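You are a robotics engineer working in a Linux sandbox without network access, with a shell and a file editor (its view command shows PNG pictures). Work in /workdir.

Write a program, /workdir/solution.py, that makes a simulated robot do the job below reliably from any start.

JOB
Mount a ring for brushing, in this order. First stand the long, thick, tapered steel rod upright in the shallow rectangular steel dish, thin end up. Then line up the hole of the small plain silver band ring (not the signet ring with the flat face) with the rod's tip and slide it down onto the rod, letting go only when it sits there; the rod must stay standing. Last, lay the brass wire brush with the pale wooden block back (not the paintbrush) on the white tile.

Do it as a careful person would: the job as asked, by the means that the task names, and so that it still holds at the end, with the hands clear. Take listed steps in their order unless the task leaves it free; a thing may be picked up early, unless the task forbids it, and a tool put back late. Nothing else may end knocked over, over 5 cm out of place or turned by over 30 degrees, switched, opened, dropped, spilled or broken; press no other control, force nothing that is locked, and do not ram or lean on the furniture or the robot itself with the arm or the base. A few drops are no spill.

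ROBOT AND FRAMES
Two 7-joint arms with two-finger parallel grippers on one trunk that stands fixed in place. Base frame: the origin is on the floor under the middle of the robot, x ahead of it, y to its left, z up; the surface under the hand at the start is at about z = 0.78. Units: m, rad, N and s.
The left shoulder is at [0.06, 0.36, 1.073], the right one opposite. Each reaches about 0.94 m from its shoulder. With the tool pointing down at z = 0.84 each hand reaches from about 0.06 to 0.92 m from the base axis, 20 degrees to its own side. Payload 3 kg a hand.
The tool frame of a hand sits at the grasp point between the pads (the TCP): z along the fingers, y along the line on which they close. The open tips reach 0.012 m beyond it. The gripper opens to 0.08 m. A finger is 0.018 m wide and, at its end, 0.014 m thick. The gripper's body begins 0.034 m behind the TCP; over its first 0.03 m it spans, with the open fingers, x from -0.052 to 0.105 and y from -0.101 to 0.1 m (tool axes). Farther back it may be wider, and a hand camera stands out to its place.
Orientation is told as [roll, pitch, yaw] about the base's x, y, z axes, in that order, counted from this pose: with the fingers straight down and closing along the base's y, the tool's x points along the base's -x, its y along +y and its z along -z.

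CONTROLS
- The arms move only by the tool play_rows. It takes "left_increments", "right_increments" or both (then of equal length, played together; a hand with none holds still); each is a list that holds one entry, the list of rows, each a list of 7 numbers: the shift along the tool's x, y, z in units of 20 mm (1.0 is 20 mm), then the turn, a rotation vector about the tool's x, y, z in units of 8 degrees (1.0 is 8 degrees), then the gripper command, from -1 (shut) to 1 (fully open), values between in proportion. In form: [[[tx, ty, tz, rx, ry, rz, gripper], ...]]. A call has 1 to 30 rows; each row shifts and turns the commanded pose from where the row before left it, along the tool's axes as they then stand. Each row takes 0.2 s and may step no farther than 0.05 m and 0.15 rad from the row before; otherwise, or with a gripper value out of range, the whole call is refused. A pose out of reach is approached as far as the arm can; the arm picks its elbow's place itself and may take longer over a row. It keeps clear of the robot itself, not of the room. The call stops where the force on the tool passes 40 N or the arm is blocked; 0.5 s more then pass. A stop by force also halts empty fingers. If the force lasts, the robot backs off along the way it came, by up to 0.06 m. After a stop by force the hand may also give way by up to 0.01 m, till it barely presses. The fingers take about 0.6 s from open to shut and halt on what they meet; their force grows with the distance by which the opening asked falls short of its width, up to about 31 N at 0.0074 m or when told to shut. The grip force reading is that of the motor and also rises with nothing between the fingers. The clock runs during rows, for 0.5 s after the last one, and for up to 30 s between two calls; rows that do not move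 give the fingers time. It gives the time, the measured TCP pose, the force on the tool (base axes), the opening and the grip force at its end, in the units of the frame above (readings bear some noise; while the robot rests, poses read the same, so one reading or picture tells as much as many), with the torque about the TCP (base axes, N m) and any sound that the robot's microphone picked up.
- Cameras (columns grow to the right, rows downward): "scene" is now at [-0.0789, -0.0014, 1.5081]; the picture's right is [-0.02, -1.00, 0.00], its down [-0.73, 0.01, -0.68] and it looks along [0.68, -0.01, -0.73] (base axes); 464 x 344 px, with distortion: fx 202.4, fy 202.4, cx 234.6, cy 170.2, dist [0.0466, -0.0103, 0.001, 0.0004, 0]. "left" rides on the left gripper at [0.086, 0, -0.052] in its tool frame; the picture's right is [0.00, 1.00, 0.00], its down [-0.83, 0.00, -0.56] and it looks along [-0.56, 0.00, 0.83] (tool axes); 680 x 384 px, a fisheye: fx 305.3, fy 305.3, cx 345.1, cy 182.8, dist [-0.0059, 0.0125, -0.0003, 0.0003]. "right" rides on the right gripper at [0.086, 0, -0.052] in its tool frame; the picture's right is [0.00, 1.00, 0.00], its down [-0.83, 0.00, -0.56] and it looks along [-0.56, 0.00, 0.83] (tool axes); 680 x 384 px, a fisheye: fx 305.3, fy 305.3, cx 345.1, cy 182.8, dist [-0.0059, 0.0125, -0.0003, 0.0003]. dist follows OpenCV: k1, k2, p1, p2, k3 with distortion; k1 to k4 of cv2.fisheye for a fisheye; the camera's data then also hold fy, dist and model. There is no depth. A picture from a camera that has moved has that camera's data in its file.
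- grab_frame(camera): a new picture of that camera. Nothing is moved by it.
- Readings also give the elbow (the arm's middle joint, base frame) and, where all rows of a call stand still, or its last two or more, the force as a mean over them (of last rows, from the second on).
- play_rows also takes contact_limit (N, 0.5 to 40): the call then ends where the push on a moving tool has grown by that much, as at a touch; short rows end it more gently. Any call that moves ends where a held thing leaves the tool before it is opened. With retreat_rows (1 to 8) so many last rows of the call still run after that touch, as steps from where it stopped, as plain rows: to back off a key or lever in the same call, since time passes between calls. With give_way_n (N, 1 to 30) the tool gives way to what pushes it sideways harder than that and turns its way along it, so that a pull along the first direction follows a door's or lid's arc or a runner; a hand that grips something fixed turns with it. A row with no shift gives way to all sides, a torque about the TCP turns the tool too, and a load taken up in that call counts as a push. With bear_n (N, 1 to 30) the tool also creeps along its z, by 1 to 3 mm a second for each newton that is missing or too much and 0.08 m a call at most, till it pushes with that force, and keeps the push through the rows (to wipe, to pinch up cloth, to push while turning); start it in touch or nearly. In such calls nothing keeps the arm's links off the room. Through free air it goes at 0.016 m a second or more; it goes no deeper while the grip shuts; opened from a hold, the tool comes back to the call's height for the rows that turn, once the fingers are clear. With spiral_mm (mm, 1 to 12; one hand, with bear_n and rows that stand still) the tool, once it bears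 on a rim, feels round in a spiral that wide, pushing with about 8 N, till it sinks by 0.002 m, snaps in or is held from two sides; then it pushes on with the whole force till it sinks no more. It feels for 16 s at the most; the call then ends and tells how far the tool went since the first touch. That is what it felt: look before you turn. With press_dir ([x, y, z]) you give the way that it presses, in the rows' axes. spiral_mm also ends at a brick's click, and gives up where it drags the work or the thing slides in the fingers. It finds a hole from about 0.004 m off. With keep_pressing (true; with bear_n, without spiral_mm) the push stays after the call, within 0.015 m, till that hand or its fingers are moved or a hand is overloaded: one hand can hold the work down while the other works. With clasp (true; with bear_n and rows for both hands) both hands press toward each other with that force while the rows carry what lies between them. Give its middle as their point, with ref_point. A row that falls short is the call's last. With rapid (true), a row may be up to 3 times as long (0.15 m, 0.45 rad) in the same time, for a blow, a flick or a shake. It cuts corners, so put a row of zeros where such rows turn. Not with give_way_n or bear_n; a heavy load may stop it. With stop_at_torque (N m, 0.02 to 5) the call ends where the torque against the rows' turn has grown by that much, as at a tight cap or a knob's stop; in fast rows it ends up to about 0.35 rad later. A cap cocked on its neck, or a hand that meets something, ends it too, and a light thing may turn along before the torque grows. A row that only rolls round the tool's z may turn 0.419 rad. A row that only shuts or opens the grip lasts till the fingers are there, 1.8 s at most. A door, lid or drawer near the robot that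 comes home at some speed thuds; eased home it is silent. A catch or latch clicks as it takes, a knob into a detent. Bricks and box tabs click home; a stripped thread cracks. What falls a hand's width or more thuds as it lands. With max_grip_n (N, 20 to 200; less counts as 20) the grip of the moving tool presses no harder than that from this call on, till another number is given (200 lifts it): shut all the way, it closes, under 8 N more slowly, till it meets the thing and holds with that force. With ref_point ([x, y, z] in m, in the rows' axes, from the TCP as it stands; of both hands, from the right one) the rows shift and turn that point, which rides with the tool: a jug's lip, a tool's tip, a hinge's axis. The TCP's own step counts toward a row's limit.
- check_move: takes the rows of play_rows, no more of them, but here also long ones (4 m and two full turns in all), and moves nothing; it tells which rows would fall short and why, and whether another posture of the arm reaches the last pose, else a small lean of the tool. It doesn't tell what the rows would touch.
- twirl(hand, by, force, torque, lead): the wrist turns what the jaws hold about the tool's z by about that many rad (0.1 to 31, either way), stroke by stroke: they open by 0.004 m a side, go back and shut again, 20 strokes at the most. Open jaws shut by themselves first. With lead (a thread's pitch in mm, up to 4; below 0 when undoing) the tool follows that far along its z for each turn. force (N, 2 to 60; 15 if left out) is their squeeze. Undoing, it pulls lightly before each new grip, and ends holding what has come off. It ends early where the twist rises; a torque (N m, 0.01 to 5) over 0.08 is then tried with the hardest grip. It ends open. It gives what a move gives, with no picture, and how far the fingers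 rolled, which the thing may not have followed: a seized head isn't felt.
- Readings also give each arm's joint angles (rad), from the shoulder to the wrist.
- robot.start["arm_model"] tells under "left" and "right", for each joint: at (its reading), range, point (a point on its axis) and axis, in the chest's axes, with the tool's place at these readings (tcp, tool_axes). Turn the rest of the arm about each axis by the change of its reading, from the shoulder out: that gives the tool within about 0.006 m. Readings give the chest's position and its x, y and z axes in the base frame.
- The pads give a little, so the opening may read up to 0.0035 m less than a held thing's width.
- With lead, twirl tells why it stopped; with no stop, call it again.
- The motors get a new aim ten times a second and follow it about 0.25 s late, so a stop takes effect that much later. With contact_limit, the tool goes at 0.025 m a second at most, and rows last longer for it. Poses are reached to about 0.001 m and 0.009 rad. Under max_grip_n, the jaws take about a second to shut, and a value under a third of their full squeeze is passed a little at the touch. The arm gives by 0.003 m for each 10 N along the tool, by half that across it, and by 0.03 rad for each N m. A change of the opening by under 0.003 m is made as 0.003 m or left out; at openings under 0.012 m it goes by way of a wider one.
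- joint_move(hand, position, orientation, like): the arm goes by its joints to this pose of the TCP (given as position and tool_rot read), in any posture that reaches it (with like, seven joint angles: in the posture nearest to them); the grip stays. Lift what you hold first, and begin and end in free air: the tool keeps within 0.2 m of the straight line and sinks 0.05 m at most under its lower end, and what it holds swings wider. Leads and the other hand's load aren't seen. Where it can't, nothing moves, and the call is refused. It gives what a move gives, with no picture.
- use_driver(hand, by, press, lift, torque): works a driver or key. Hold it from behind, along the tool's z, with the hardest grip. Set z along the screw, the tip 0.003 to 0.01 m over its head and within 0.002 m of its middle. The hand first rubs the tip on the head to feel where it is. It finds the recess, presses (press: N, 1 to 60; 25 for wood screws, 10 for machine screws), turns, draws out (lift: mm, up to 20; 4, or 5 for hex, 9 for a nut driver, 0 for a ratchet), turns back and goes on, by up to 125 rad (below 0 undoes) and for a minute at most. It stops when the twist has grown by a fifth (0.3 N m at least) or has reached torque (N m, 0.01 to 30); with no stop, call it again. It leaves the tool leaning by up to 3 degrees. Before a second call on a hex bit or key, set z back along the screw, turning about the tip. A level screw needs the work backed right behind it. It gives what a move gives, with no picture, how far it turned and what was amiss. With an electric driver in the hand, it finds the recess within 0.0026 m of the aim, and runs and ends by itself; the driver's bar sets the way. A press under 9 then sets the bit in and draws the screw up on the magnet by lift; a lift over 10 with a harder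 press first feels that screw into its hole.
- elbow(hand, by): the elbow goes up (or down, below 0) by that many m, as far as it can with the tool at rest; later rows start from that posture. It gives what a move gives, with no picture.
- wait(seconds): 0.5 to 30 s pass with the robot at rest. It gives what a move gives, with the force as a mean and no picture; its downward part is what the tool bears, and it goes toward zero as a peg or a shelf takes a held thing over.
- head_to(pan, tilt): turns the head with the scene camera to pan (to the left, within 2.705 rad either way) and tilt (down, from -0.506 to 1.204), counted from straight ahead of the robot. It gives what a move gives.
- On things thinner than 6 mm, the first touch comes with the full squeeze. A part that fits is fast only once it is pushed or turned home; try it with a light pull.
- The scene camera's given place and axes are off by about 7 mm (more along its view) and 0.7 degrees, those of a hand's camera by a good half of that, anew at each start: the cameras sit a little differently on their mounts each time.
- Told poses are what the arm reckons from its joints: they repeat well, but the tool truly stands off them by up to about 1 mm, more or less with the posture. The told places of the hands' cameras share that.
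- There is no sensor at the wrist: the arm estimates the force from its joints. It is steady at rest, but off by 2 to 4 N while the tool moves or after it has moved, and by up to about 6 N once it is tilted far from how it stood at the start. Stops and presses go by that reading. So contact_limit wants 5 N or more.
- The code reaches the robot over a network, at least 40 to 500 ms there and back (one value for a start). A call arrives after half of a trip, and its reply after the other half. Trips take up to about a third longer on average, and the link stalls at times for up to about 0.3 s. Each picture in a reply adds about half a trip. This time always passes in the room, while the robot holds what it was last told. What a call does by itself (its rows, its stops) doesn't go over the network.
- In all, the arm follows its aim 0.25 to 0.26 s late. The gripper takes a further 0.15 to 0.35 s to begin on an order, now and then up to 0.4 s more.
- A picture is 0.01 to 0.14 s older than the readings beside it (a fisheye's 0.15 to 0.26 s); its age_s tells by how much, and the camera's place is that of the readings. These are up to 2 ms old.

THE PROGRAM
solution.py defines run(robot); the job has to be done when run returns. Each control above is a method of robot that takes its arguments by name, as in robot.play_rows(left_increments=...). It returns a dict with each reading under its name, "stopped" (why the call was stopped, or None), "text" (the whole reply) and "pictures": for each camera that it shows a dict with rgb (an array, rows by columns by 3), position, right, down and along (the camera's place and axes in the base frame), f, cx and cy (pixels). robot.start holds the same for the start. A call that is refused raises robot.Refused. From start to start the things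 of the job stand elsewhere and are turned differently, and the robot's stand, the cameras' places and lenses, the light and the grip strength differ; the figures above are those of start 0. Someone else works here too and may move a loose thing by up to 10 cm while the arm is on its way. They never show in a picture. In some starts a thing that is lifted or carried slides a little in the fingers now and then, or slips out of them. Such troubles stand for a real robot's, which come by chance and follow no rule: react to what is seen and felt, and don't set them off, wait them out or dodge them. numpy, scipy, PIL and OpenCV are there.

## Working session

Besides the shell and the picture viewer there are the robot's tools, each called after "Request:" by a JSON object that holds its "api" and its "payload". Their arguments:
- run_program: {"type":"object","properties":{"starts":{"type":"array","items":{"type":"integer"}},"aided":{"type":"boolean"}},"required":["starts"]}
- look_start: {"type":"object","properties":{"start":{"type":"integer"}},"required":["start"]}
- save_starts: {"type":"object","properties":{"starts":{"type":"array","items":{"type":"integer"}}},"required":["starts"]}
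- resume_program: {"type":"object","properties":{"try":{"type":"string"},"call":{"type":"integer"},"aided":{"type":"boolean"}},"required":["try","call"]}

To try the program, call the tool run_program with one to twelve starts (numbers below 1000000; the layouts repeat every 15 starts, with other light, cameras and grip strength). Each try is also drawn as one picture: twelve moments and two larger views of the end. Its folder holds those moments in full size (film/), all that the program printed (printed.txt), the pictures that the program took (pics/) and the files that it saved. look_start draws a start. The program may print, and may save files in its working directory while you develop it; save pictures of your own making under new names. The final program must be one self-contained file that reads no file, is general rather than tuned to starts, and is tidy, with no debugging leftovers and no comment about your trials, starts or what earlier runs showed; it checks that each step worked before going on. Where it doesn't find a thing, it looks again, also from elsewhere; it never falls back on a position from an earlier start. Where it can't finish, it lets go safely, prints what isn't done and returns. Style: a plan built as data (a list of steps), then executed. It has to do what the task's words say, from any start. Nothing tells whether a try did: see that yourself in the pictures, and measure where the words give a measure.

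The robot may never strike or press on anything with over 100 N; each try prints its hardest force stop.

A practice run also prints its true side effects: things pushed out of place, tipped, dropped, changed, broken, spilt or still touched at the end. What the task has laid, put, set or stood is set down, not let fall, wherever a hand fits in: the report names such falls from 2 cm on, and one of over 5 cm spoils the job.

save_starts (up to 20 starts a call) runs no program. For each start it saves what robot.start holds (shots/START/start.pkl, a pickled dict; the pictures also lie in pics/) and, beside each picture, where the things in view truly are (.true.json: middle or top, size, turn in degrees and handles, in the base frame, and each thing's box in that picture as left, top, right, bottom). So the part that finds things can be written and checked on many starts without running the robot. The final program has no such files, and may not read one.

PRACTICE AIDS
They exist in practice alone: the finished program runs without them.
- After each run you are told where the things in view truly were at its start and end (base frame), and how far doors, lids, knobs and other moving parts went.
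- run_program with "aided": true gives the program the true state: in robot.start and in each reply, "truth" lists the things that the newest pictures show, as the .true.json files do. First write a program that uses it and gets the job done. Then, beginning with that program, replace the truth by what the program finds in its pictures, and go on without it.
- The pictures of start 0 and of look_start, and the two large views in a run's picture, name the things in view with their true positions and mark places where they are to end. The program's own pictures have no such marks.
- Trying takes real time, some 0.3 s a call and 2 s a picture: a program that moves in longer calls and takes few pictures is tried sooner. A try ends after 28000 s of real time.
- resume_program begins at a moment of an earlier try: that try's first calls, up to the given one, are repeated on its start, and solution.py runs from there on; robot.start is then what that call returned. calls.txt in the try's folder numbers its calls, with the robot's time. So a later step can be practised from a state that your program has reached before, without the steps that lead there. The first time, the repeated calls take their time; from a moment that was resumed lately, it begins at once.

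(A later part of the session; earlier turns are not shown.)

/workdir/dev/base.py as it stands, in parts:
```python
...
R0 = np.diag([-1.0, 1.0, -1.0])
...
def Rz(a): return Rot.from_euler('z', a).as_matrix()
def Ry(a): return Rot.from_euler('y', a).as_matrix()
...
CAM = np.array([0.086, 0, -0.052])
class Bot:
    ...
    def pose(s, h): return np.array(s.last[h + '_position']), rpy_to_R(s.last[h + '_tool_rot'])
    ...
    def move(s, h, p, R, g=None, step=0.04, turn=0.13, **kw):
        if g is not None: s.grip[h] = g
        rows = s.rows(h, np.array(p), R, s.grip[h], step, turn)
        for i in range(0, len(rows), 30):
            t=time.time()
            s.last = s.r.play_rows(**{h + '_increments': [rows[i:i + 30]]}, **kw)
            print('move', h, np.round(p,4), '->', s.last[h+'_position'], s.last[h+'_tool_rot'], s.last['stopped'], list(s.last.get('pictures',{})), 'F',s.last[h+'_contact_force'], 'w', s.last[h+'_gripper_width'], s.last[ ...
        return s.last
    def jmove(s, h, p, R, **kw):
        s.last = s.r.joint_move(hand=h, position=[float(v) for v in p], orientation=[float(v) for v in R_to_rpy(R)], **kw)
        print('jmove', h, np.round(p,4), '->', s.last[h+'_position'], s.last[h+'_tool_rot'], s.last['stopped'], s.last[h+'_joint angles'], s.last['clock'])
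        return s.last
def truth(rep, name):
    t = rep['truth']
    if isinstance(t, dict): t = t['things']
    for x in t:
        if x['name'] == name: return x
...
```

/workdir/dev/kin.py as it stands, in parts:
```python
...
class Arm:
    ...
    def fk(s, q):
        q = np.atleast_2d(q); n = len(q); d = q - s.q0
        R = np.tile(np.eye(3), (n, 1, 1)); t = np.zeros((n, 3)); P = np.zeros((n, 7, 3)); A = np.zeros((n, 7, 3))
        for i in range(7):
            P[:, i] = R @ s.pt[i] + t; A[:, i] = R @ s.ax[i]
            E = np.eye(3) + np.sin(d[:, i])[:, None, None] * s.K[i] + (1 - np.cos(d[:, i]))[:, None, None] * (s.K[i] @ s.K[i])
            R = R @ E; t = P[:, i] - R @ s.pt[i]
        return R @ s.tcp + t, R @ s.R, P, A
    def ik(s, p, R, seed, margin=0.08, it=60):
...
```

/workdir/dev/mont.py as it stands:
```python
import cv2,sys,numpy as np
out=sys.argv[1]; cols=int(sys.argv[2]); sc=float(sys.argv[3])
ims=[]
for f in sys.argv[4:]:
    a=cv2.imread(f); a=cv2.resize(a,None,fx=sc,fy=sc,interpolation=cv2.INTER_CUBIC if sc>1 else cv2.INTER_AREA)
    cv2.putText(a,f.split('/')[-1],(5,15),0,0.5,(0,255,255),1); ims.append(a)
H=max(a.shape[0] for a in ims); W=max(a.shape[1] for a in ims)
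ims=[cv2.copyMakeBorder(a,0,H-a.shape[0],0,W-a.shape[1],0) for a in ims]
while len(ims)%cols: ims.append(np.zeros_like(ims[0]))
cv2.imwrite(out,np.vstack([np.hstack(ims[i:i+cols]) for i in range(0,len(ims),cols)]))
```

View /workdir/pics/m.png

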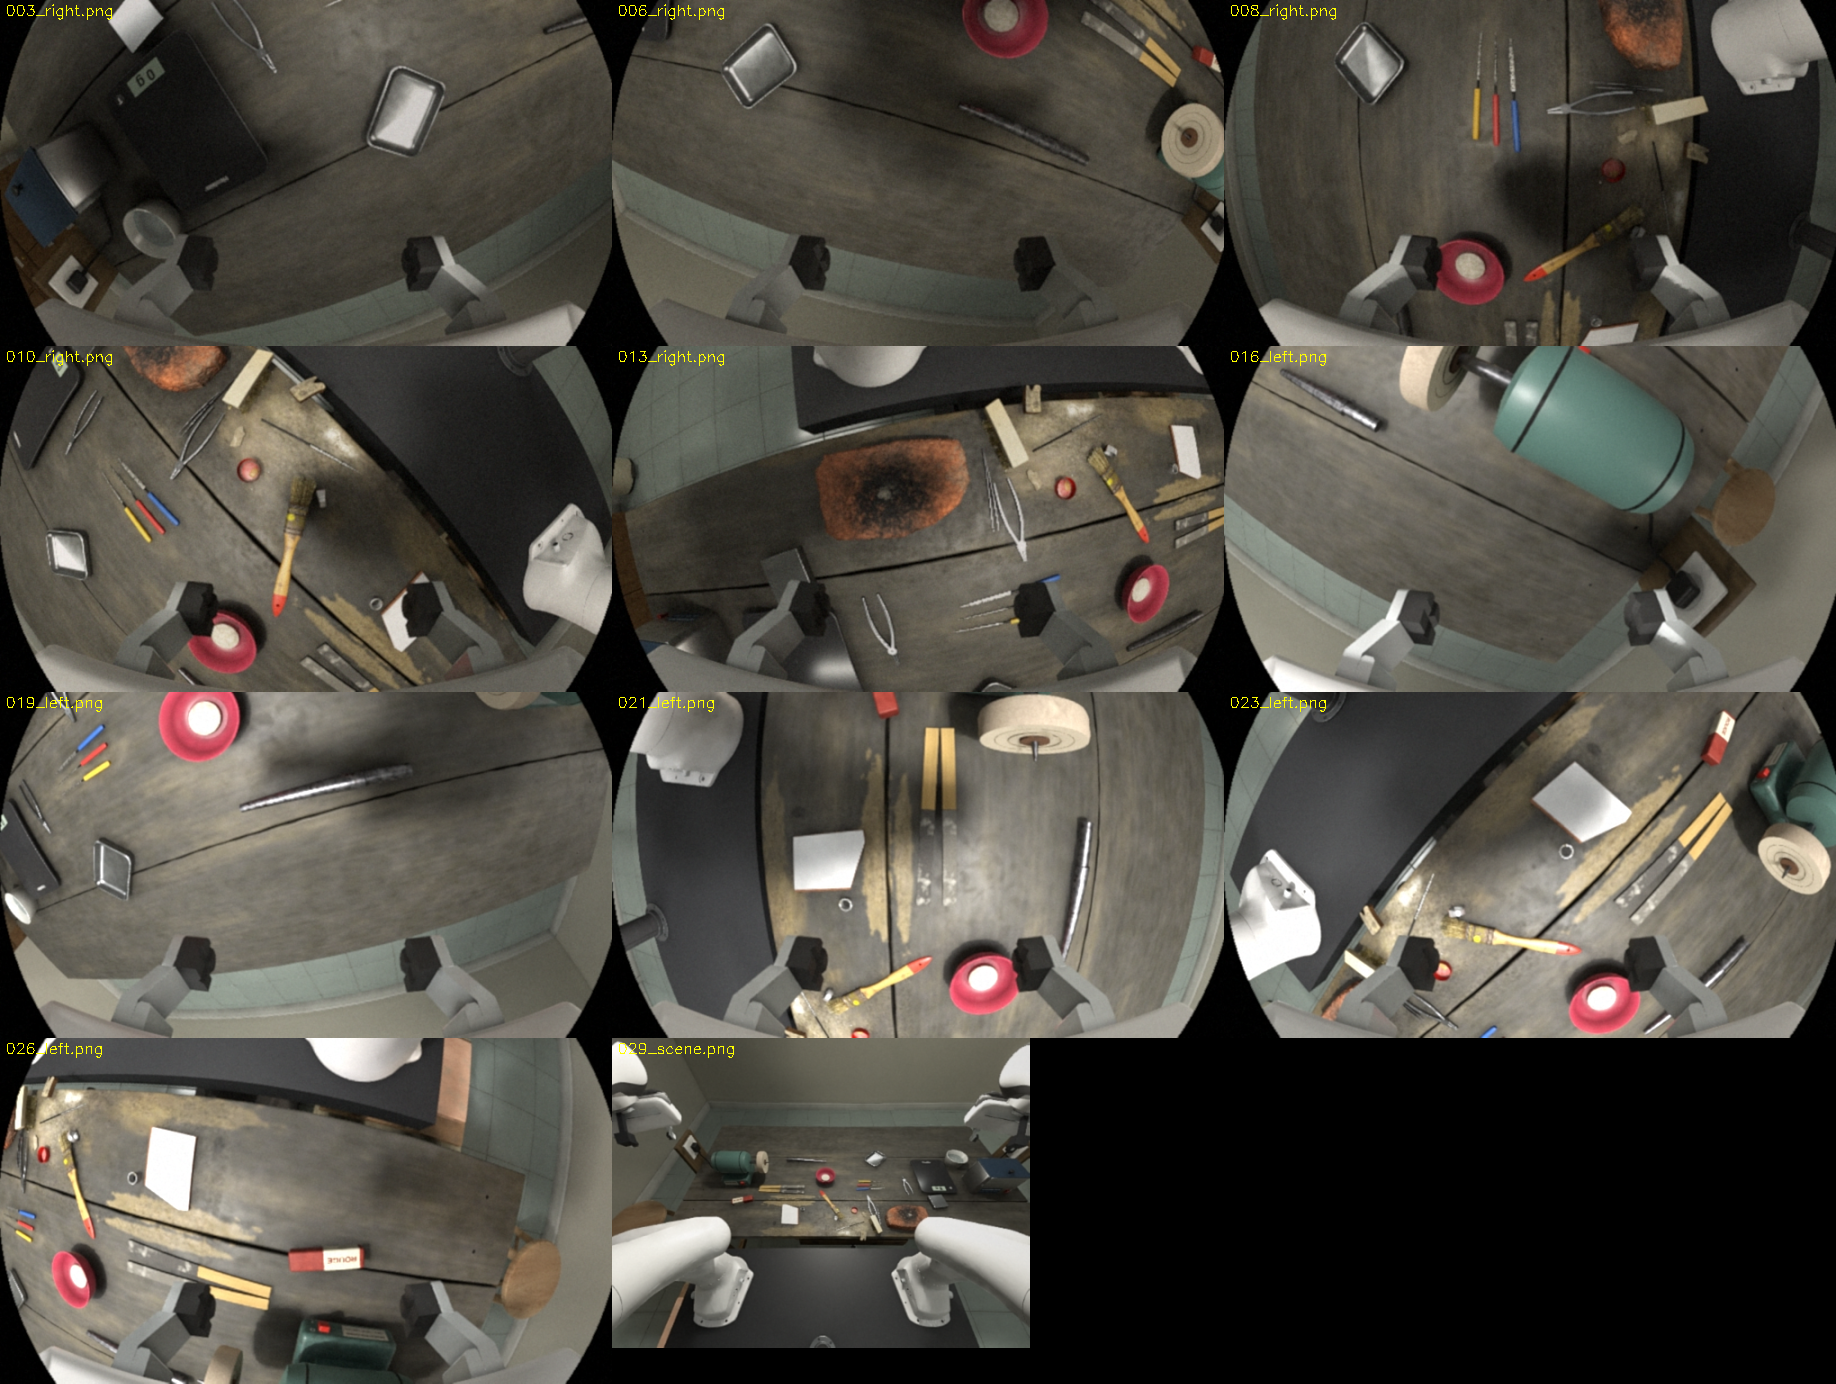

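```bash
cd /workdir; cat dev/base.py dev/kin.py > solution.py; cat >> solution.py <<'E'
import sys
UP=np.array([0,0,1.0])
def frame(z,x):
    z=z/np.linalg.norm(z); x=x-z*(x@z); x/=np.linalg.norm(x); return np.column_stack([x,np.cross(z,x),z])
def best(a,p,R):
    seeds=np.array([[0.3,0.3,0,2.0,q5,0.8,q7] for q5 in (-1.5,0,1.5) for q7 in (-3,-1,1)])
    q,ok=a.ik(np.tile(p,(len(seeds),1)),np.tile(R,(len(seeds),1,1)),seeds)
    q=q[ok]; m=np.minimum(q-a.lo,a.hi-q).min(1); P=a.fk(q)[2]
    return [float(v) for v in q[np.argmax(np.minimum(m,0.4)+P[:,3,2])]]
def run(robot):
    sys.stdout=open('log.txt','w',buffering=1)
    b = Bot(robot); A=Arm(robot.start,'right'); H='right'
    def g(c,*names):
        r = robot.grab_frame(camera=c)
        for n in names: print('   TRUE', truth(r,n))
        return r
    def jm(p,R):
        q=best(A,p,R); print('like',np.round(q,3)); b.jmove(H,p,R,like=q)
    rod = truth(robot.start, 'ring mandrel'); ring = truth(robot.start, 'plain band ring'); dish=np.array(truth(robot.start,'done dish')['top'])
    b.move('left',[0.4,0.45,1.15],R0)
    a=np.radians(rod['yaw']); t=-np.array([np.cos(a),np.sin(a),-0.034]); c=np.array(rod['centre'])
    lean=np.radians(12)
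    R=frame(-UP*np.cos(lean)-t*np.sin(lean),t)
    gp=c-0.012*t; p=gp+[0,0,0.006]
    b.move(H,b.pose(H)[0]+[0,0,0.05],R0,g=0.3)
    jm(p+[0,0,0.15],R); b.move(H,p+[0,0,0.03],R); r=g(H,'ring mandrel')
    rod=truth(r,'ring mandrel'); c=np.array(rod['centre']);gp=c-0.012*t; p=gp+[0,0,0.006]
    b.move(H,p,R,step=0.01); b.move(H,p,R,g=-1); print(b.last['text']); g(H,'ring mandrel')
    pg,Rg=b.pose(H); base=Rg.T@(c-0.11*t-pg); ax=Rg.T@t
    b.move(H,p+[0,0,0.15],R,step=0.02); g(H,'ring mandrel'); print(b.last['text'])
    az=np.radians(-60); h=np.array([np.cos(az),np.sin(az),0])
    Rs=frame(h,UP)@frame(np.array([0,0,1.0])-ax*ax[2],ax).T
    ps=dish-Rs@base
    jm(ps+[0,0,0.12],Rs); g(H,'ring mandrel')
    b.move(H,ps+[0,0,0.02],Rs,step=0.02)
    Rl=Rz(-1.9)@Ry(-0.6)@R0
    cp=dish+[0.06,0.33,0.25]; cp=dish+[-0.02,0.40,0.25]
    b.move('left',cp-Rl@CAM,Rl); g('left','ring mandrel'); g(H)
    b.move(H,ps-[0,0,0.006],Rs,step=0.002,contact_limit=6); print(b.last['text']); g('left','ring mandrel')
    p,R=b.pose(H)
    b.move(H,p,R,g=-0.4); g('left','ring mandrel')
    b.move(H,p,R,g=0.5); g('left','ring mandrel')
    b.move(H,p-0.07*h,R,step=0.01); g(H,'ring mandrel'); b.move(H,p-0.09*h+[0,0,0.22],R); g('left','ring mandrel')
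    b.move('left',[0.4,0.45,1.15],R0)
    c=np.array(ring['centre']); az=np.radians(80); h=np.array([np.cos(az),np.sin(az),0])
    R=frame(h-UP,UP); p=c+[0,0,0.0105]
    jm(p+[0,0,0.2],R); b.move(H,p+[0,0,0.03],R,g=0); r=g(H,'plain band ring')
    c=np.array(truth(r,'plain band ring')['centre']); p=c+[0,0,0.0105]
    b.move(H,p+[0,0,0.03],R); b.move(H,p,R,step=0.005); g(H,'plain band ring'); b.move(H,p,R,g=-1); g(H,'plain band ring'); print(b.last['text'])
    b.move(H,p+[0,0,0.1],R,step=0.02); r=g(H,'plain band ring')
    pg,Rg=b.pose(H); off=Rg.T@(np.array(truth(r,'plain band ring')['centre'])-pg); print('off',off)
    b.move(H,p+[0,0,0.28],R)
    az=np.radians(0); h=np.array([np.cos(az),np.sin(az),0]); R=frame(h-UP,UP)
    jm(dish+[0,0,0.29],R); r=g(H,'ring mandrel','plain band ring')
    tip=np.array(truth(r,'ring mandrel')['centre'])+[0,0,0.11]
    b.move(H,tip+[0,0,0.03]-R@off,R); g(H,'ring mandrel','plain band ring')
    b.move(H,tip+[0,0,0.012]-R@off,R); g(H,'ring mandrel','plain band ring')
    b.move('left',cp-Rl@CAM,Rl); g('left','ring mandrel')
    for d in (-0.005,-0.03,-0.045,-0.075):
        b.move(H,tip+[0,0,d]-R@off,R,step=0.002,contact_limit=5); g(H,'ring mandrel','plain band ring')
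        if b.last['stopped']: break
    print(b.last['text']); g('left')
    p,R=b.pose(H); b.move(H,p,R,g=0.2); g(H,'ring mandrel','plain band ring')
    b.move(H,p-0.07*h,R,step=0.01); g(H,'ring mandrel','plain band ring'); g('left')
E
```

```text
(no output)
```

Request:
{"api": "run_program", "payload": {"starts": [4], "aided": true}}

```text
start 4: the program crashed; ended at 62 s after 39 calls; force stops 0; side effects: ring plain is still touched; picture: runs/006_start4/film.png
truly, at the start (base frame, m): ring mandrel middle [0.679, 0.034, 0.789], turned 152.0 degrees; done dish top [0.658, -0.37, 0.784], turned 51.0 degrees; plain band ring middle [0.213, 0.094, 0.786], turned 2.0 degrees; brass wire brush middle [0.241, -0.224, 0.798], turned -165.0 degrees; white tile top [0.295, 0.143, 0.786], turned -94.0 degrees; square needle file middle [0.489, -0.254, 0.783], turned -92.0 degrees; round needle file middle [0.467, -0.246, 0.783], turned -89.0 degrees; polishing mop middle [0.52, 0.283, 0.888], turned to -0.0 degrees (shut 0.0, open 360.0); flat needle file middle [0.445, -0.238, 0.783], turned -86.0 degrees; round-nose pliers handle middle [0.464, -0.411, 0.783], turned to 0.0 degrees (shut 0.0, open 28.0); round-nose pliers middle [0.47, -0.423, 0.784], turned 6.0 degrees; flat-nose pliers middle [0.35, -0.228, 0.784], turned 9.0 degrees; flat-nose pliers handle middle [0.35, -0.217, 0.783], turned to 0.0 degrees (shut 0.0, open 28.0); steel dish middle [0.658, -0.37, 0.789], turned 51.0 degrees; tweezers arm middle [0.296, -0.251, 0.784], turned to 0.0 degrees (shut 0.0, open 4.0); steel tweezers middle [0.304, -0.247, 0.784], turned -1.0 degrees
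truly, at the end (base frame, m): ring mandrel middle [0.891, -0.416, 0.79], turned 83.0 degrees; done dish top [0.658, -0.373, 0.784], turned 54.0 degrees; plain band ring middle [0.213, 0.094, 1.063], turned 4.0 degrees; brass wire brush middle [0.241, -0.224, 0.798], turned -165.0 degrees; white tile top [0.295, 0.143, 0.786], turned -94.0 degrees; white tile offcut middle [0.301, 0.144, 0.783], turned -90.0 degrees; bench polisher middle [0.52, 0.42, 0.859], turned -90.0 degrees; signet ring middle [0.281, -0.058, 0.789], turned -126.0 degrees; polishing mop middle [0.52, 0.283, 0.888], turned to -0.0 degrees (shut 0.0, open 360.0); paintbrush middle [0.357, -0.038, 0.784], turned -147.0 degrees; polisher switch middle [0.456, 0.385, 0.809], turned to 13.0 degrees (shut 13.0, open -13.0); half-round needle file middle [0.245, -0.115, 0.782], turned 107.0 degrees; rouge bar middle [0.37, 0.37, 0.791], turned -75.0 degrees; coarse emery stick middle [0.428, 0.199, 0.783], turned -93.0 degrees; fine emery stick middle [0.454, 0.199, 0.783], turned -89.0 degrees; bench polisher plug middle [0.62, 0.637, 0.885], turned 0.0 degrees
truly, parts that move: polishing mop turns from 0 (shut) to 360 (open) degrees: -0 at the start, -0 to -0 on the way, -0 at the end; round-nose pliers handle turns from 0 (shut) to 28 (open) degrees: 0 at the start, 0 to 0 on the way, 0 at the end; flat-nose pliers handle turns from 0 (shut) to 28 (open) degrees: 0 at the start, 0 to 0 on the way, 0 at the end; tweezers arm turns from 0 (shut) to 4 (open) degrees: 0 at the start, 0 to 0 on the way, 0 at the end; polisher switch turns from 13 (shut) to -13 (open) degrees: 13 at the start, 13 to 13 on the way, 13 at the end; scale tare button slides from 0 (shut) to 2 (open) mm: -0 at the start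, -0 to -0 on the way, -0 at the end; catch drawer slides from 0 (shut) to 270 (open) mm: 0 at the start, 0 to 0 on the way, 0 at the end
Traceback (most recent call last):
  File "solution.py", line 130, in run
    jm(dish+[0,0,0.29],R); r=g(H,'ring mandrel','plain band ring')
    ~~^^^^^^^^^^^^^^^^^^^
  File "solution.py", line 94, in jm
    q=best(A,p,R); print('like',np.round(q,3)); b.jmove(H,p,R,like=q)
                                                ~~~~~~~^^^^^^^^^^^^^^
  File "solution.py", line 32, in jmove
    s.last = s.r.joint_move(hand=h, position=[float(v) for v in p], orientation=[float(v) for v in R_to_rpy(R)], **kw)
             ~~~~~~~~~~~~~~^^^^^^^^^^^^^^^^^^^^^^^^^^^^^^^^^^^^^^^^^^^^^^^^^^^^^^^^^^^^^^^^^^^^^^^^^^^^^^^^^^^^^^^^^^^
Refused: it found no way there; nothing moved
```

```bash
cd /workdir; grep -v -E "^(left_|chest|head|clock|right_(elbow|position|tool))" runs/006_start4/log.txt | sed "s/'size': [^]]*], //; s/'name': //" | cut -c1-230;  python3 dev/mont.py pics/m.png 4 0.7 $(ls runs/006_start4/pics/*.png | grep -v 000_)
```

```text
move left [0.4  0.45 1.15] -> [0.4, 0.4508, 1.1496] [-0.004, -0.004, 0.002] None [] F [0.7, -0.3, 1.1] w 0.08 2.9
move right [ 0.4905 -0.2931  1.0879] -> [0.4896, -0.2931, 1.0882] [0.0, 0.0, 0.0] None [] F [1.0, -0.6, -0.1] w 0.0521 4.5
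like [ 0.515  0.768  0.035  1.234  0.162  1.252 -2.172]
jmove right [0.6684 0.0396 0.9446] -> [0.6687, 0.0393, 0.9445] [0.001, -0.211, 2.651] None [0.513, 0.771, 0.037, 1.229, 0.162, 1.258, -2.171] 8.6
move right [0.6684 0.0396 0.8246] -> [0.6685, 0.0401, 0.8253] [-0.002, -0.21, 2.651] None [] F [1.4, -1.1, 0.6] w 0.0521 9.9
   TRUE {'ring mandrel', 'centre': [0.679, 0.034, 0.789], 'yaw': 152.0, 'tilt': 9, 'foot_top_z': [0.772, 0.807]}
move right [0.6684 0.0396 0.7946] -> [0.6685, 0.0399, 0.794] [-0.003, -0.201, 2.662] None [] F [0.8, -1.2, 0.7] w 0.0521 11.7
move right [0.6684 0.0396 0.7946] -> [0.6683, 0.0391, 0.7945] [0.002, -0.211, 2.649] None [] F [0.2, -1.4, -0.5] w 0.0201 14.1
right_contact_force: [0.2, -1.4, -0.5]
right_moment: [0.2, -0.03, 0.09]
right_gripper_width: 0.0201
right_grip_force: 36.0
right_joint angles: [0.497, 0.986, 0.065, 1.248, 0.147, 1.026, -2.197]
right joints allow a turn about the tool's z of: [4.538, -1.745]
   TRUE {'ring mandrel', 'centre': [0.679, 0.034, 0.79], 'yaw': 152.0, 'tilt': 8, 'foot_top_z': [0.773, 0.807]}
move right [0.6684 0.0396 0.9446] -> [0.6686, 0.0399, 0.9452] [0.003, -0.211, 2.649] None [] F [1.6, -0.4, -4.7] w 0.0201 16.8
   TRUE {'ring mandrel', 'centre': [0.678, 0.035, 0.938], 'yaw': 152.0, 'tilt': 10, 'foot_top_z': [0.914, 0.961]}
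right_contact_force: [1.6, -0.4, -4.7]
right_moment: [0.1, 0.09, 0.04]
right_gripper_width: 0.0201
right_grip_force: 37.3
right_joint angles: [0.504, 0.771, 0.051, 1.225, 0.152, 1.26, -2.162]
right joints allow a turn about the tool's z of: [4.538, -1.571]
like [ 0.308  0.254 -0.038  2.19  -1.597  1.214 -0.719]
jmove right [ 0.6546 -0.3652  1.0024] -> [0.6548, -0.3654, 1.0031] [0.007, 1.323, 2.099] None [0.339, 0.253, -0.072, 2.189, -1.588, 1.208, -0.728] 20.8
   TRUE {'ring mandrel', 'centre': [0.659, -0.373, 1.013], 'yaw': 121.0, 'tilt': 81, 'foot_top_z': [0.902, 1.123]}
move right [ 0.6546 -0.3652  0.9024] -> [0.6548, -0.3647, 0.9023] [-0.024, 1.327, 2.067] None [] F [1.3, 0.3, -0.9] w 0.0201 23.2
move left [ 0.6056 -0.065   1.0396] -> [0.6037, -0.0655, 1.0399] [-0.002, -0.593, -1.906] None [] F [0.5, -0.7, 0.6] w 0.08 27.1
   TRUE {'ring mandrel', 'centre': [0.66, -0.372, 0.91], 'yaw': 120.0, 'tilt': 81, 'foot_top_z': [0.799, 1.021]}
move right [ 0.6546 -0.3652  0.8764] -> [0.6556, -0.3654, 0.8862] [-0.043, 1.328, 2.058] stopped in row 12 (right hand): the force on the tool changed by as much as was asked; the commanded pose now lies on the row's line, as far 
right_contact_force: [1.1, -0.1, -1.8]
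right_moment: [0.0, 0.52, 0.16]
right_gripper_width: 0.0201
right_grip_force: 36.8
right_joint angles: [0.309, 0.515, -0.038, 2.128, -1.67, 1.22, -0.501]
right joints allow a turn about the tool's z of: [2.443, -3.142]
stopped in row 12 (right hand): the force on the tool changed by as much as was asked; the commanded pose now lies on the row's line, as far along as the tool got
   TRUE {'ring mandrel', 'centre': [0.66, -0.373, 0.894], 'yaw': 119.0, 'tilt': 80, 'foot_top_z': [0.783, 1.004]}
move right [ 0.6556 -0.3654  0.8862] -> [0.6556, -0.3652, 0.8853] [-0.014, 1.325, 2.086] None [] F [1.3, -0.4, 2.0] w 0.0239 33.6
   TRUE {'ring mandrel', 'centre': [0.822, -0.417, 0.79], 'yaw': 99.0, 'tilt': 68, 'foot_top_z': [0.771, 0.809]}
move right [ 0.6556 -0.3654  0.8862] -> [0.6556, -0.3654, 0.8863] [-0.044, 1.328, 2.056] None [] F [1.3, -0.3, 1.6] w 0.0598 35.3
   TRUE {'ring mandrel', 'centre': [0.891, -0.416, 0.79], 'yaw': 83.0, 'tilt': 116, 'foot_top_z': [0.77, 0.809]}
move right [ 0.6206 -0.3048  0.8862] -> [0.6201, -0.3051, 0.8866] [-0.045, 1.328, 2.056] None [] F [1.8, 0.8, 1.3] w 0.0598 38.0
   TRUE {'ring mandrel', 'centre': [0.891, -0.416, 0.79], 'yaw': 83.0, 'tilt': 116, 'foot_top_z': [0.77, 0.809]}
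move right [ 0.6106 -0.2875  1.1062] -> [0.6098, -0.2878, 1.1052] [-0.035, 1.326, 2.067] None [] F [0.7, -0.3, 0.7] w 0.0598 40.3
   TRUE {'ring mandrel', 'centre': [0.891, -0.416, 0.79], 'yaw': 83.0, 'tilt': 116, 'foot_top_z': [0.77, 0.809]}
move left [0.4  0.45 1.15] -> [0.399, 0.4499, 1.1503] [-0.003, -0.005, 0.0] None [] F [1.2, -0.8, 1.0] w 0.08 44.5
like [ 0.913 -0.167  0.482  2.539  2.121  0.07   1.069]
jmove right [0.213  0.094  0.9965] -> [0.2126, 0.0944, 0.9966] [-0.005, 0.785, -1.75] None [0.878, -0.171, 0.518, 2.541, 2.115, 0.075, 1.084] 50.2
move right [0.213  0.094  0.8265] -> [0.2139, 0.093, 0.8261] [0.007, 0.787, -1.738] None [] F [-0.4, -2.2, 2.9] w 0.04 52.0
   TRUE {'plain band ring', 'centre': [0.213, 0.094, 0.786], 'yaw': 2.0, 'tilt': 0, 'foot_top_z': [0.78, 0.792]}
move right [0.213  0.094  0.8265] -> [0.2134, 0.0951, 0.8266] [-0.007, 0.785, -1.749] None [] F [0.4, -2.8, 2.7] w 0.04 53.3
move right [0.213  0.094  0.7965] -> [0.2134, 0.0932, 0.7969] [0.005, 0.787, -1.74] None [] F [-0.3, -3.0, 3.2] w 0.04 55.4
   TRUE {'plain band ring', 'centre': [0.213, 0.094, 0.786], 'yaw': 2.0, 'tilt': 0, 'foot_top_z': [0.78, 0.792]}
move right [0.213  0.094  0.7965] -> [0.2124, 0.0934, 0.7969] [0.005, 0.787, -1.742] None [] F [0.0, -3.1, 5.7] w 0.0155 57.2
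   TRUE {'plain band ring', 'centre': [0.213, 0.094, 0.786], 'yaw': 2.0, 'tilt': 0, 'foot_top_z': [0.78, 0.793]}
right_contact_force: [0.0, -3.1, 5.7]
right_moment: [0.14, -0.02, 0.2]
right_gripper_width: 0.0155
right_grip_force: 37.5
right_joint angles: [1.431, 0.363, -0.171, 2.454, 2.857, 0.473, 0.206]
right joints allow a turn about the tool's z of: [1.745, -4.189]
move right [0.213  0.094  0.8965] -> [0.2133, 0.0949, 0.8964] [-0.003, 0.78, -1.754] None [] F [0.3, -2.7, 1.2] w 0.0155 59.2
   TRUE {'plain band ring', 'centre': [0.213, 0.096, 0.885], 'yaw': 2.0, 'tilt': 0, 'foot_top_z': [0.879, 0.892]}
off [-0.00728732 -0.0004689   0.00882808]
move right [0.213  0.094  1.0765] -> [0.2131, 0.0934, 1.076] [0.002, 0.788, -1.743] None [] F [-0.5, -2.2, 1.8] w 0.0152 62.0
like [ 0.42  -0.032 -0.429  2.446  0.042 -0.061 -3.199]
```

View /workdir/pics/m.png

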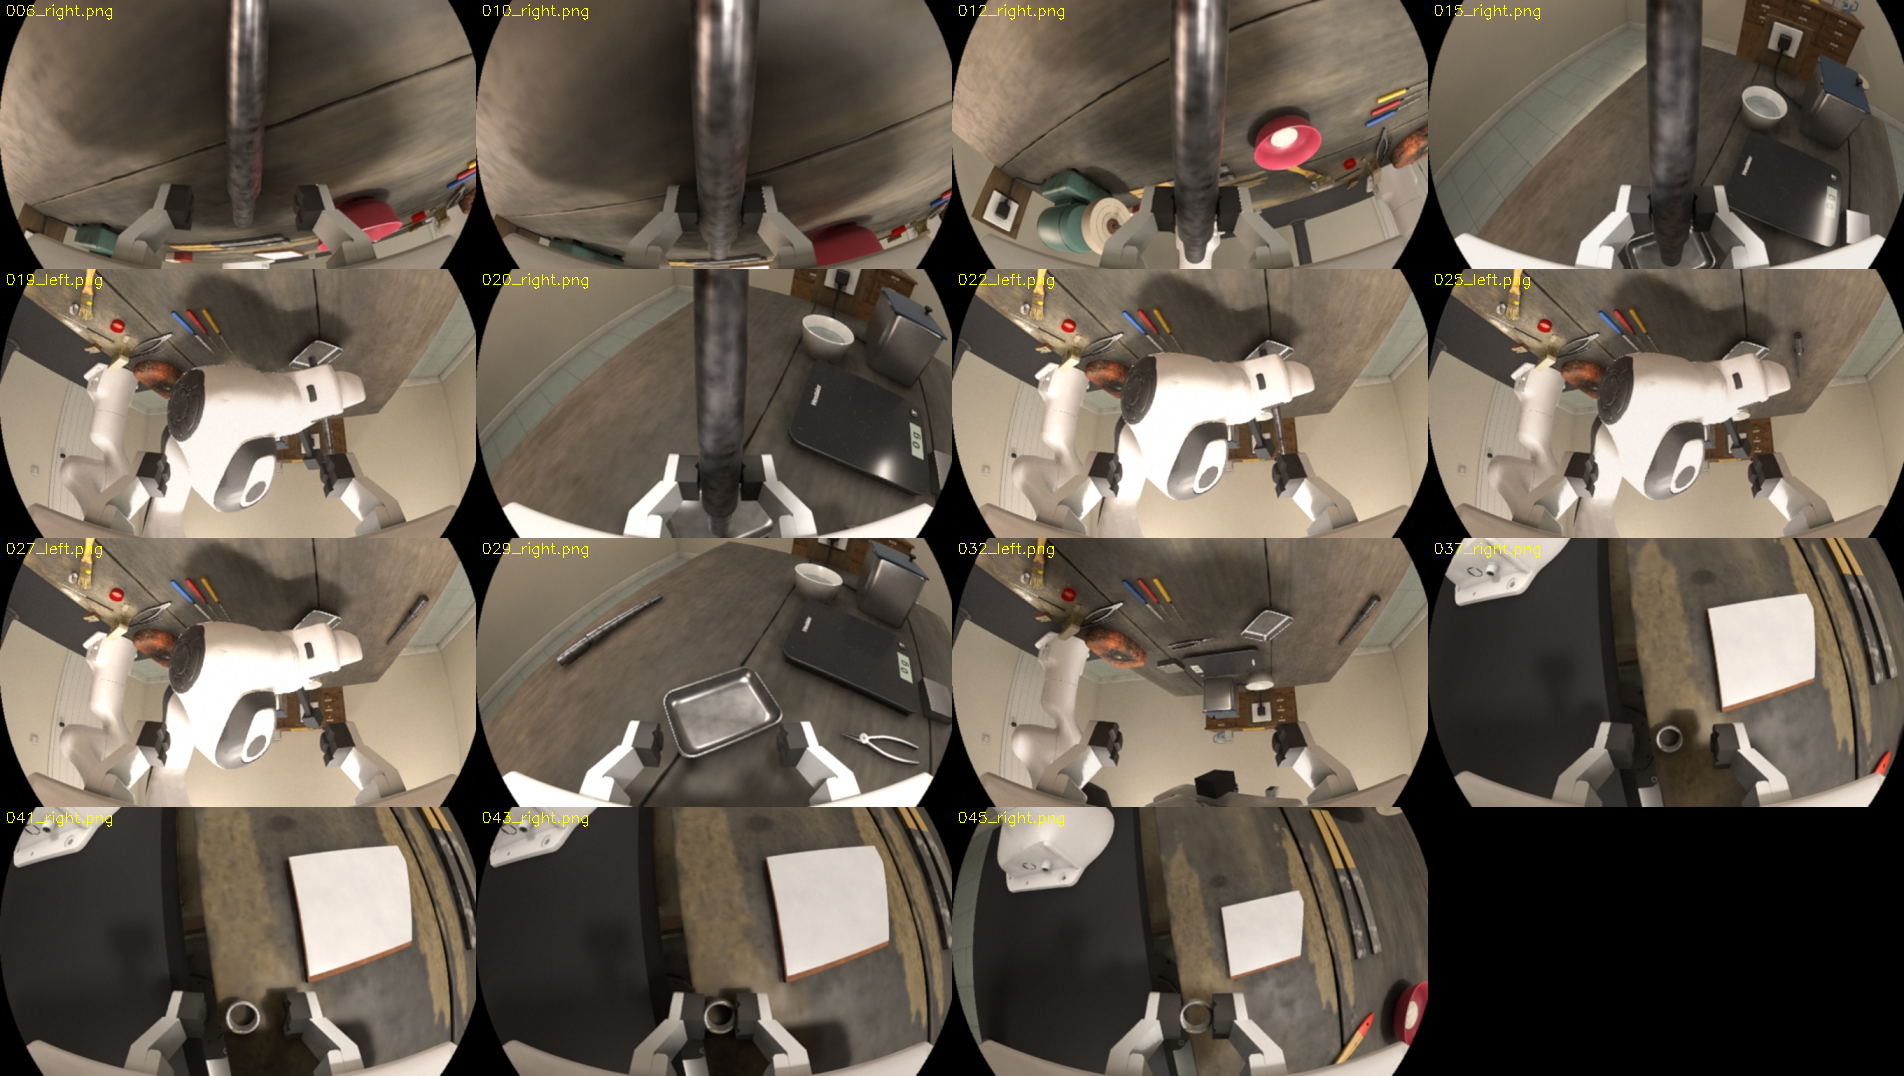

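```bash
cd /workdir; python3 - <<'E'
s=open('solution.py').read()
s=s.replace("q=best(A,p,R); print('like',np.round(q,3)); b.jmove(H,p,R,like=q)","""q=np.array(best(A,p,R)); print('like',np.round(q,3)); q0=np.array(b.last[H+'_joint angles']); p0=b.pose(H)[0]
        n=int(np.ceil(np.abs(q-q0).max()/1.2))
        for i in range(1,n+1):
            qi=q0+(q-q0)*i/n; pi=p0+(p-p0)*i/n
            for _ in range(10):
                x,Q,P,Ax=A.fk(qi); J=np.cross(Ax[0],x[0]-P[0]).T; qi=qi+np.linalg.pinv(J)@(pi-x[0])
            b.jmove(H,pi,Q[0],like=[float(v) for v in qi])""")
s=s.replace("lean=np.radians(12)","lean=np.radians(15)").replace("c-0.012*t; p=gp+[0,0,0.006]","c-0.062*t; p=gp+[0,0,0.004]")
s=s.replace("az=np.radians(-60)","az=np.radians(80)").replace("cp=dish+[-0.02,0.40,0.25]","cp=dish+[0.0,0.30,0.2]")
s=s.replace("az=np.radians(80); h=np.array([np.cos(az),np.sin(az),0])\n    R=frame(h-UP,UP); p=c","az=np.radians(0); h=np.array([np.cos(az),np.sin(az),0])\n    R=frame(h-UP,UP); p=c")
s=s.replace("az=np.radians(0); h=np.array([np.cos(az),np.sin(az),0]); R=frame","az=np.radians(50); h=np.array([np.cos(az),np.sin(az),0]); R=frame")
s=s.replace("Rl=Rz(-1.9)@Ry(-0.6)@R0","Rl=Rz(-1.4)@Ry(-0.6)@R0")
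open('solution.py','w').write(s)
E
cat > dev/lg.sh <<'E'
grep -v -E "^(left_|chest|head|clock|right_(elbow|position|tool)|right joints)" $1/log.txt | sed "s/'size': [^]]*], //; s/'name': //; s/None \[\] //" | cut -c1-${2:-170}
E
```

```text
(no output)
```

Request:
{"api": "run_program", "payload": {"starts": [4], "aided": true}}

```text
start 4: the program ran to its end; ended at 98 s after 66 calls; force stops 0; side effects: none; picture: runs/007_start4/film.png
truly, at the start (base frame, m): ring mandrel middle [0.679, 0.034, 0.789], turned 152.0 degrees; done dish top [0.658, -0.37, 0.784], turned 51.0 degrees; plain band ring middle [0.213, 0.094, 0.786], turned 2.0 degrees; brass wire brush middle [0.241, -0.224, 0.798], turned -165.0 degrees; white tile top [0.295, 0.143, 0.786], turned -94.0 degrees; square needle file middle [0.489, -0.254, 0.783], turned -92.0 degrees; round needle file middle [0.467, -0.246, 0.783], turned -89.0 degrees; polishing mop middle [0.52, 0.283, 0.888], turned to -0.0 degrees (shut 0.0, open 360.0); flat needle file middle [0.445, -0.238, 0.783], turned -86.0 degrees; round-nose pliers handle middle [0.464, -0.411, 0.783], turned to 0.0 degrees (shut 0.0, open 28.0); round-nose pliers middle [0.47, -0.423, 0.784], turned 6.0 degrees; flat-nose pliers middle [0.35, -0.228, 0.784], turned 9.0 degrees; flat-nose pliers handle middle [0.35, -0.217, 0.783], turned to 0.0 degrees (shut 0.0, open 28.0); steel dish middle [0.658, -0.37, 0.789], turned 51.0 degrees; tweezers arm middle [0.296, -0.251, 0.784], turned to 0.0 degrees (shut 0.0, open 4.0); steel tweezers middle [0.304, -0.247, 0.784], turned -1.0 degrees
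truly, at the end (base frame, m): ring mandrel middle [0.684, -0.315, 0.809], turned -129.0 degrees; done dish top [0.655, -0.367, 0.784], turned 50.0 degrees; plain band ring middle [0.676, -0.354, 0.79], turned 58.0 degrees; brass wire brush middle [0.241, -0.224, 0.798], turned -165.0 degrees; white tile top [0.295, 0.143, 0.786], turned -94.0 degrees; steel dish middle [0.655, -0.367, 0.789], turned 50.0 degrees; round-nose pliers handle middle [0.464, -0.411, 0.783], turned to 0.0 degrees (shut 0.0, open 28.0); round-nose pliers middle [0.47, -0.423, 0.784], turned 6.0 degrees; square needle file middle [0.489, -0.254, 0.783], turned -92.0 degrees; scale middle [0.525, -0.56, 0.789], turned -90.0 degrees; round needle file middle [0.467, -0.246, 0.783], turned -89.0 degrees; flat needle file middle [0.445, -0.238, 0.783], turned -86.0 degrees; pink plastic bowl middle [0.505, -0.015, 0.8], turned -90.0 degrees; borax cake middle [0.505, -0.015, 0.794], turned -90.0 degrees; steel bench block middle [0.365, -0.53, 0.79], turned -82.0 degrees; flat-nose pliers middle [0.35, -0.228, 0.784], turned 9.0 degrees
truly, parts that move: polishing mop turns from 0 (shut) to 360 (open) degrees: -0 at the start, -0 to -0 on the way, -0 at the end; round-nose pliers handle turns from 0 (shut) to 28 (open) degrees: 0 at the start, 0 to 0 on the way, 0 at the end; flat-nose pliers handle turns from 0 (shut) to 28 (open) degrees: 0 at the start, 0 to 0 on the way, 0 at the end; tweezers arm turns from 0 (shut) to 4 (open) degrees: 0 at the start, 0 to 0 on the way, 0 at the end; polisher switch turns from 13 (shut) to -13 (open) degrees: 13 at the start, 13 to 13 on the way, 13 at the end; catch drawer slides from 0 (shut) to 270 (open) mm: 0 at the start, 0 to 0 on the way, 0 at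 the end
```

```bash
cd /workdir; bash dev/lg.sh runs/007_start4 | grep -v -E "^(right_|like|jmove)" ;  python3 dev/mont.py pics/m.png 4 0.7 $(ls runs/007_start4/pics/*.png | grep -v 000_ | sed -n '3p;5,7p;10,24p')
```

```text
move left [0.4  0.45 1.15] -> [0.4, 0.4508, 1.1496] [-0.004, -0.004, 0.002] F [0.7, -0.3, 1.1] w 0.08 2.9
move right [ 0.4905 -0.2931  1.0879] -> [0.4896, -0.2931, 1.0882] [0.0, 0.0, 0.0] F [1.0, -0.6, -0.1] w 0.0521 4.5
move right [0.6243 0.0631 0.8209] -> [0.6239, 0.0636, 0.8213] [-0.004, -0.265, 2.654] F [0.1, -1.5, 0.3] w 0.0521 11.0
   TRUE {'ring mandrel', 'centre': [0.679, 0.034, 0.789], 'yaw': 152.0, 'tilt': 9, 'foot_top_z': [0.772, 0.807]}
move right [0.6243 0.0631 0.7909] -> [0.6252, 0.0634, 0.7942] [0.0, -0.251, 2.653] F [-0.2, 0.3, 6.2] w 0.0518 12.9
move right [0.6243 0.0631 0.7909] -> [0.6251, 0.0625, 0.7941] [0.0, -0.257, 2.652] F [-1.4, -2.5, 13.0] w 0.0177 14.3
   TRUE {'ring mandrel', 'centre': [0.679, 0.034, 0.79], 'yaw': 152.0, 'tilt': 9, 'foot_top_z': [0.772, 0.807]}
move right [0.6243 0.0631 0.9409] -> [0.6236, 0.0625, 0.9332] [0.003, -0.271, 2.653] F [1.0, -0.7, -4.1] w 0.0177 17.0
   TRUE {'ring mandrel', 'centre': [0.678, 0.034, 0.928], 'yaw': 152.0, 'tilt': 10, 'foot_top_z': [0.909, 0.947]}
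   TRUE {'ring mandrel', 'centre': [0.661, -0.358, 1.011], 'yaw': -100.0, 'tilt': 75, 'foot_top_z': [0.902, 1.12]}
move right [ 0.6569 -0.3771  0.8533] -> [0.6573, -0.3775, 0.8533] [0.019, 1.28, -1.733] F [-0.9, -4.1, 0.5] w 0.0174 26.4
move left [ 0.6751 -0.1689  0.9896] -> [0.6729, -0.1698, 0.9891] [-0.002, -0.6, -1.4] F [-0.4, -0.3, -1.4] w 0.08 30.9
   TRUE {'ring mandrel', 'centre': [0.661, -0.352, 0.909], 'yaw': -99.0, 'tilt': 70, 'foot_top_z': [0.801, 1.017]}
move right [ 0.6569 -0.3771  0.8273] -> [0.6573, -0.3768, 0.8347] [0.014, 1.274, -1.73] stopped in row 12 (right hand): the force on the tool changed by as much as was as
stopped in row 12 (right hand): the force on the tool changed by as much as was asked; the commanded pose now lies on the row's line, as far along as the tool got
   TRUE {'ring mandrel', 'centre': [0.662, -0.352, 0.89], 'yaw': -99.0, 'tilt': 70, 'foot_top_z': [0.783, 0.998]}
move right [ 0.6573 -0.3768  0.8347] -> [0.6573, -0.3768, 0.8346] [0.009, 1.283, -1.733] F [-0.4, -4.5, 4.0] w 0.0245 36.6
   TRUE {'ring mandrel', 'centre': [0.684, -0.315, 0.809], 'yaw': -129.0, 'tilt': 63, 'foot_top_z': [0.777, 0.84]}
move right [ 0.6573 -0.3768  0.8347] -> [0.6573, -0.3768, 0.8347] [0.012, 1.274, -1.731] F [-0.3, -4.3, 3.9] w 0.0605 38.4
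   TRUE {'ring mandrel', 'centre': [0.684, -0.315, 0.809], 'yaw': -129.0, 'tilt': 63, 'foot_top_z': [0.777, 0.84]}
move right [ 0.6451 -0.4457  0.8347] -> [0.6448, -0.4461, 0.8345] [0.009, 1.272, -1.737] F [-0.3, -4.3, 3.3] w 0.0605 41.0
   TRUE {'ring mandrel', 'centre': [0.684, -0.315, 0.809], 'yaw': -129.0, 'tilt': 63, 'foot_top_z': [0.777, 0.84]}
move right [ 0.6417 -0.4654  1.0547] -> [0.6418, -0.4653, 1.0543] [0.003, 1.269, -1.742] F [-0.7, -4.0, 3.8] w 0.0605 43.3
   TRUE {'ring mandrel', 'centre': [0.684, -0.315, 0.809], 'yaw': -129.0, 'tilt': 63, 'foot_top_z': [0.777, 0.84]}
move left [0.4  0.45 1.15] -> [0.3996, 0.4503, 1.1498] [-0.003, -0.005, -0.002] F [0.4, -1.2, 0.6] w 0.08 47.9
move right [0.213  0.094  0.8265] -> [0.2128, 0.0949, 0.8265] [-0.007, 0.787, 3.136] F [-0.6, -0.4, 2.0] w 0.0403 54.5
   TRUE {'plain band ring', 'centre': [0.213, 0.094, 0.786], 'yaw': 2.0, 'tilt': 0, 'foot_top_z': [0.78, 0.792]}
move right [0.213  0.094  0.8265] -> [0.2129, 0.0937, 0.8267] [-0.007, 0.785, 3.136] F [-0.5, -0.3, 1.6] w 0.0403 55.7
move right [0.213  0.094  0.7965] -> [0.2131, 0.0938, 0.7966] [0.007, 0.785, -3.138] F [-1.0, 0.5, 1.1] w 0.0403 57.8
   TRUE {'plain band ring', 'centre': [0.213, 0.094, 0.786], 'yaw': 2.0, 'tilt': 0, 'foot_top_z': [0.78, 0.792]}
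move right [0.213  0.094  0.7965] -> [0.2132, 0.0937, 0.7968] [-0.005, 0.785, 3.136] F [-0.8, 0.4, 1.1] w 0.0155 59.5
   TRUE {'plain band ring', 'centre': [0.213, 0.094, 0.786], 'yaw': 2.0, 'tilt': 0, 'foot_top_z': [0.78, 0.793]}
move right [0.213  0.094  0.8965] -> [0.214, 0.0945, 0.8962] [0.005, 0.784, -3.136] F [0.6, 0.7, 0.9] w 0.0155 61.5
   TRUE {'plain band ring', 'centre': [0.214, 0.095, 0.886], 'yaw': 2.0, 'tilt': 0, 'foot_top_z': [0.879, 0.892]}
off [-0.00720042 -0.00053611  0.00722195]
move right [0.213  0.094  1.0765] -> [0.2127, 0.0931, 1.0769] [-0.007, 0.782, 3.133] F [0.2, 1.4, 0.5] w 0.0155 63.6
   TRUE {'ring mandrel', 'centre': [0.684, -0.315, 0.809], 'yaw': -129.0, 'tilt': 63, 'foot_top_z': [0.777, 0.84]}
   TRUE {'plain band ring', 'centre': [0.658, -0.371, 1.063], 'yaw': 52.0, 'tilt': 0, 'foot_top_z': [1.057, 1.07]}
move right [ 0.6844 -0.3154  0.9592] -> [0.6848, -0.3151, 0.9602] [0.004, 0.786, -2.271] F [-1.1, -1.2, 2.4] w 0.0155 72.3
   TRUE {'ring mandrel', 'centre': [0.684, -0.315, 0.809], 'yaw': -129.0, 'tilt': 63, 'foot_top_z': [0.777, 0.84]}
   TRUE {'plain band ring', 'centre': [0.685, -0.316, 0.949], 'yaw': 52.0, 'tilt': 0, 'foot_top_z': [0.943, 0.955]}
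move right [ 0.6844 -0.3154  0.9412] -> [0.6839, -0.3152, 0.941] [0.0, 0.785, -2.265] F [-0.6, -1.0, 2.5] w 0.0155 73.6
   TRUE {'ring mandrel', 'centre': [0.684, -0.315, 0.809], 'yaw': -129.0, 'tilt': 63, 'foot_top_z': [0.777, 0.84]}
   TRUE {'plain band ring', 'centre': [0.684, -0.316, 0.93], 'yaw': 52.0, 'tilt': 0, 'foot_top_z': [0.924, 0.936]}
move left [ 0.6751 -0.1689  0.9896] -> [0.6777, -0.1677, 0.9897] [0.0, -0.597, -1.398] F [-0.7, -0.9, -1.0] w 0.08 79.0
   TRUE {'ring mandrel', 'centre': [0.684, -0.315, 0.809], 'yaw': -129.0, 'tilt': 63, 'foot_top_z': [0.777, 0.84]}
move right [ 0.6844 -0.3154  0.9242] -> [0.6841, -0.3148, 0.9249] [-0.001, 0.784, -2.274] F [0.1, -1.3, 2.4] w 0.0155 81.9
   TRUE {'ring mandrel', 'centre': [0.684, -0.315, 0.809], 'yaw': -129.0, 'tilt': 63, 'foot_top_z': [0.777, 0.84]}
   TRUE {'plain band ring', 'centre': [0.684, -0.315, 0.914], 'yaw': 52.0, 'tilt': 0, 'foot_top_z': [0.908, 0.921]}
move right [ 0.6844 -0.3154  0.8992] -> [0.6845, -0.3148, 0.8988] [-0.001, 0.784, -2.274] F [-0.5, -1.7, 3.3] w 0.0155 85.6
   TRUE {'ring mandrel', 'centre': [0.684, -0.315, 0.809], 'yaw': -129.0, 'tilt': 63, 'foot_top_z': [0.777, 0.84]}
   TRUE {'plain band ring', 'centre': [0.684, -0.315, 0.888], 'yaw': 52.0, 'tilt': 0, 'foot_top_z': [0.882, 0.895]}
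move right [ 0.6844 -0.3154  0.8842] -> [0.6845, -0.3155, 0.8844] [-0.009, 0.791, -2.271] F [-1.0, -1.6, 2.3] w 0.0155 88.3
   TRUE {'ring mandrel', 'centre': [0.684, -0.315, 0.809], 'yaw': -129.0, 'tilt': 63, 'foot_top_z': [0.777, 0.84]}
   TRUE {'plain band ring', 'centre': [0.684, -0.316, 0.874], 'yaw': 52.0, 'tilt': 0, 'foot_top_z': [0.867, 0.88]}
move right [ 0.6844 -0.3154  0.8542] -> [0.6847, -0.3155, 0.8552] [0.01, 0.783, -2.257] F [-0.1, -1.1, 2.5] w 0.0155 92.6
   TRUE {'ring mandrel', 'centre': [0.684, -0.315, 0.809], 'yaw': -129.0, 'tilt': 63, 'foot_top_z': [0.777, 0.84]}
   TRUE {'plain band ring', 'centre': [0.684, -0.316, 0.845], 'yaw': 52.0, 'tilt': 0, 'foot_top_z': [0.838, 0.851]}
move right [ 0.6847 -0.3155  0.8552] -> [0.6846, -0.3154, 0.8554] [0.01, 0.783, -2.257] F [-0.2, -1.1, 2.6] w 0.0474 94.6
   TRUE {'ring mandrel', 'centre': [0.684, -0.315, 0.809], 'yaw': -129.0, 'tilt': 63, 'foot_top_z': [0.777, 0.84]}
   TRUE {'plain band ring', 'centre': [0.676, -0.354, 0.79], 'yaw': 58.0, 'tilt': 178, 'foot_top_z': [0.783, 0.797]}
move right [ 0.6397 -0.3691  0.8552] -> [0.6391, -0.3689, 0.8552] [0.011, 0.783, -2.255] F [1.1, -2.9, 2.0] w 0.0474 97.4
   TRUE {'ring mandrel', 'centre': [0.684, -0.315, 0.809], 'yaw': -129.0, 'tilt': 63, 'foot_top_z': [0.777, 0.84]}
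   TRUE {'plain band ring', 'centre': [0.676, -0.354, 0.79], 'yaw': 58.0, 'tilt': 178, 'foot_top_z': [0.783, 0.797]}
```

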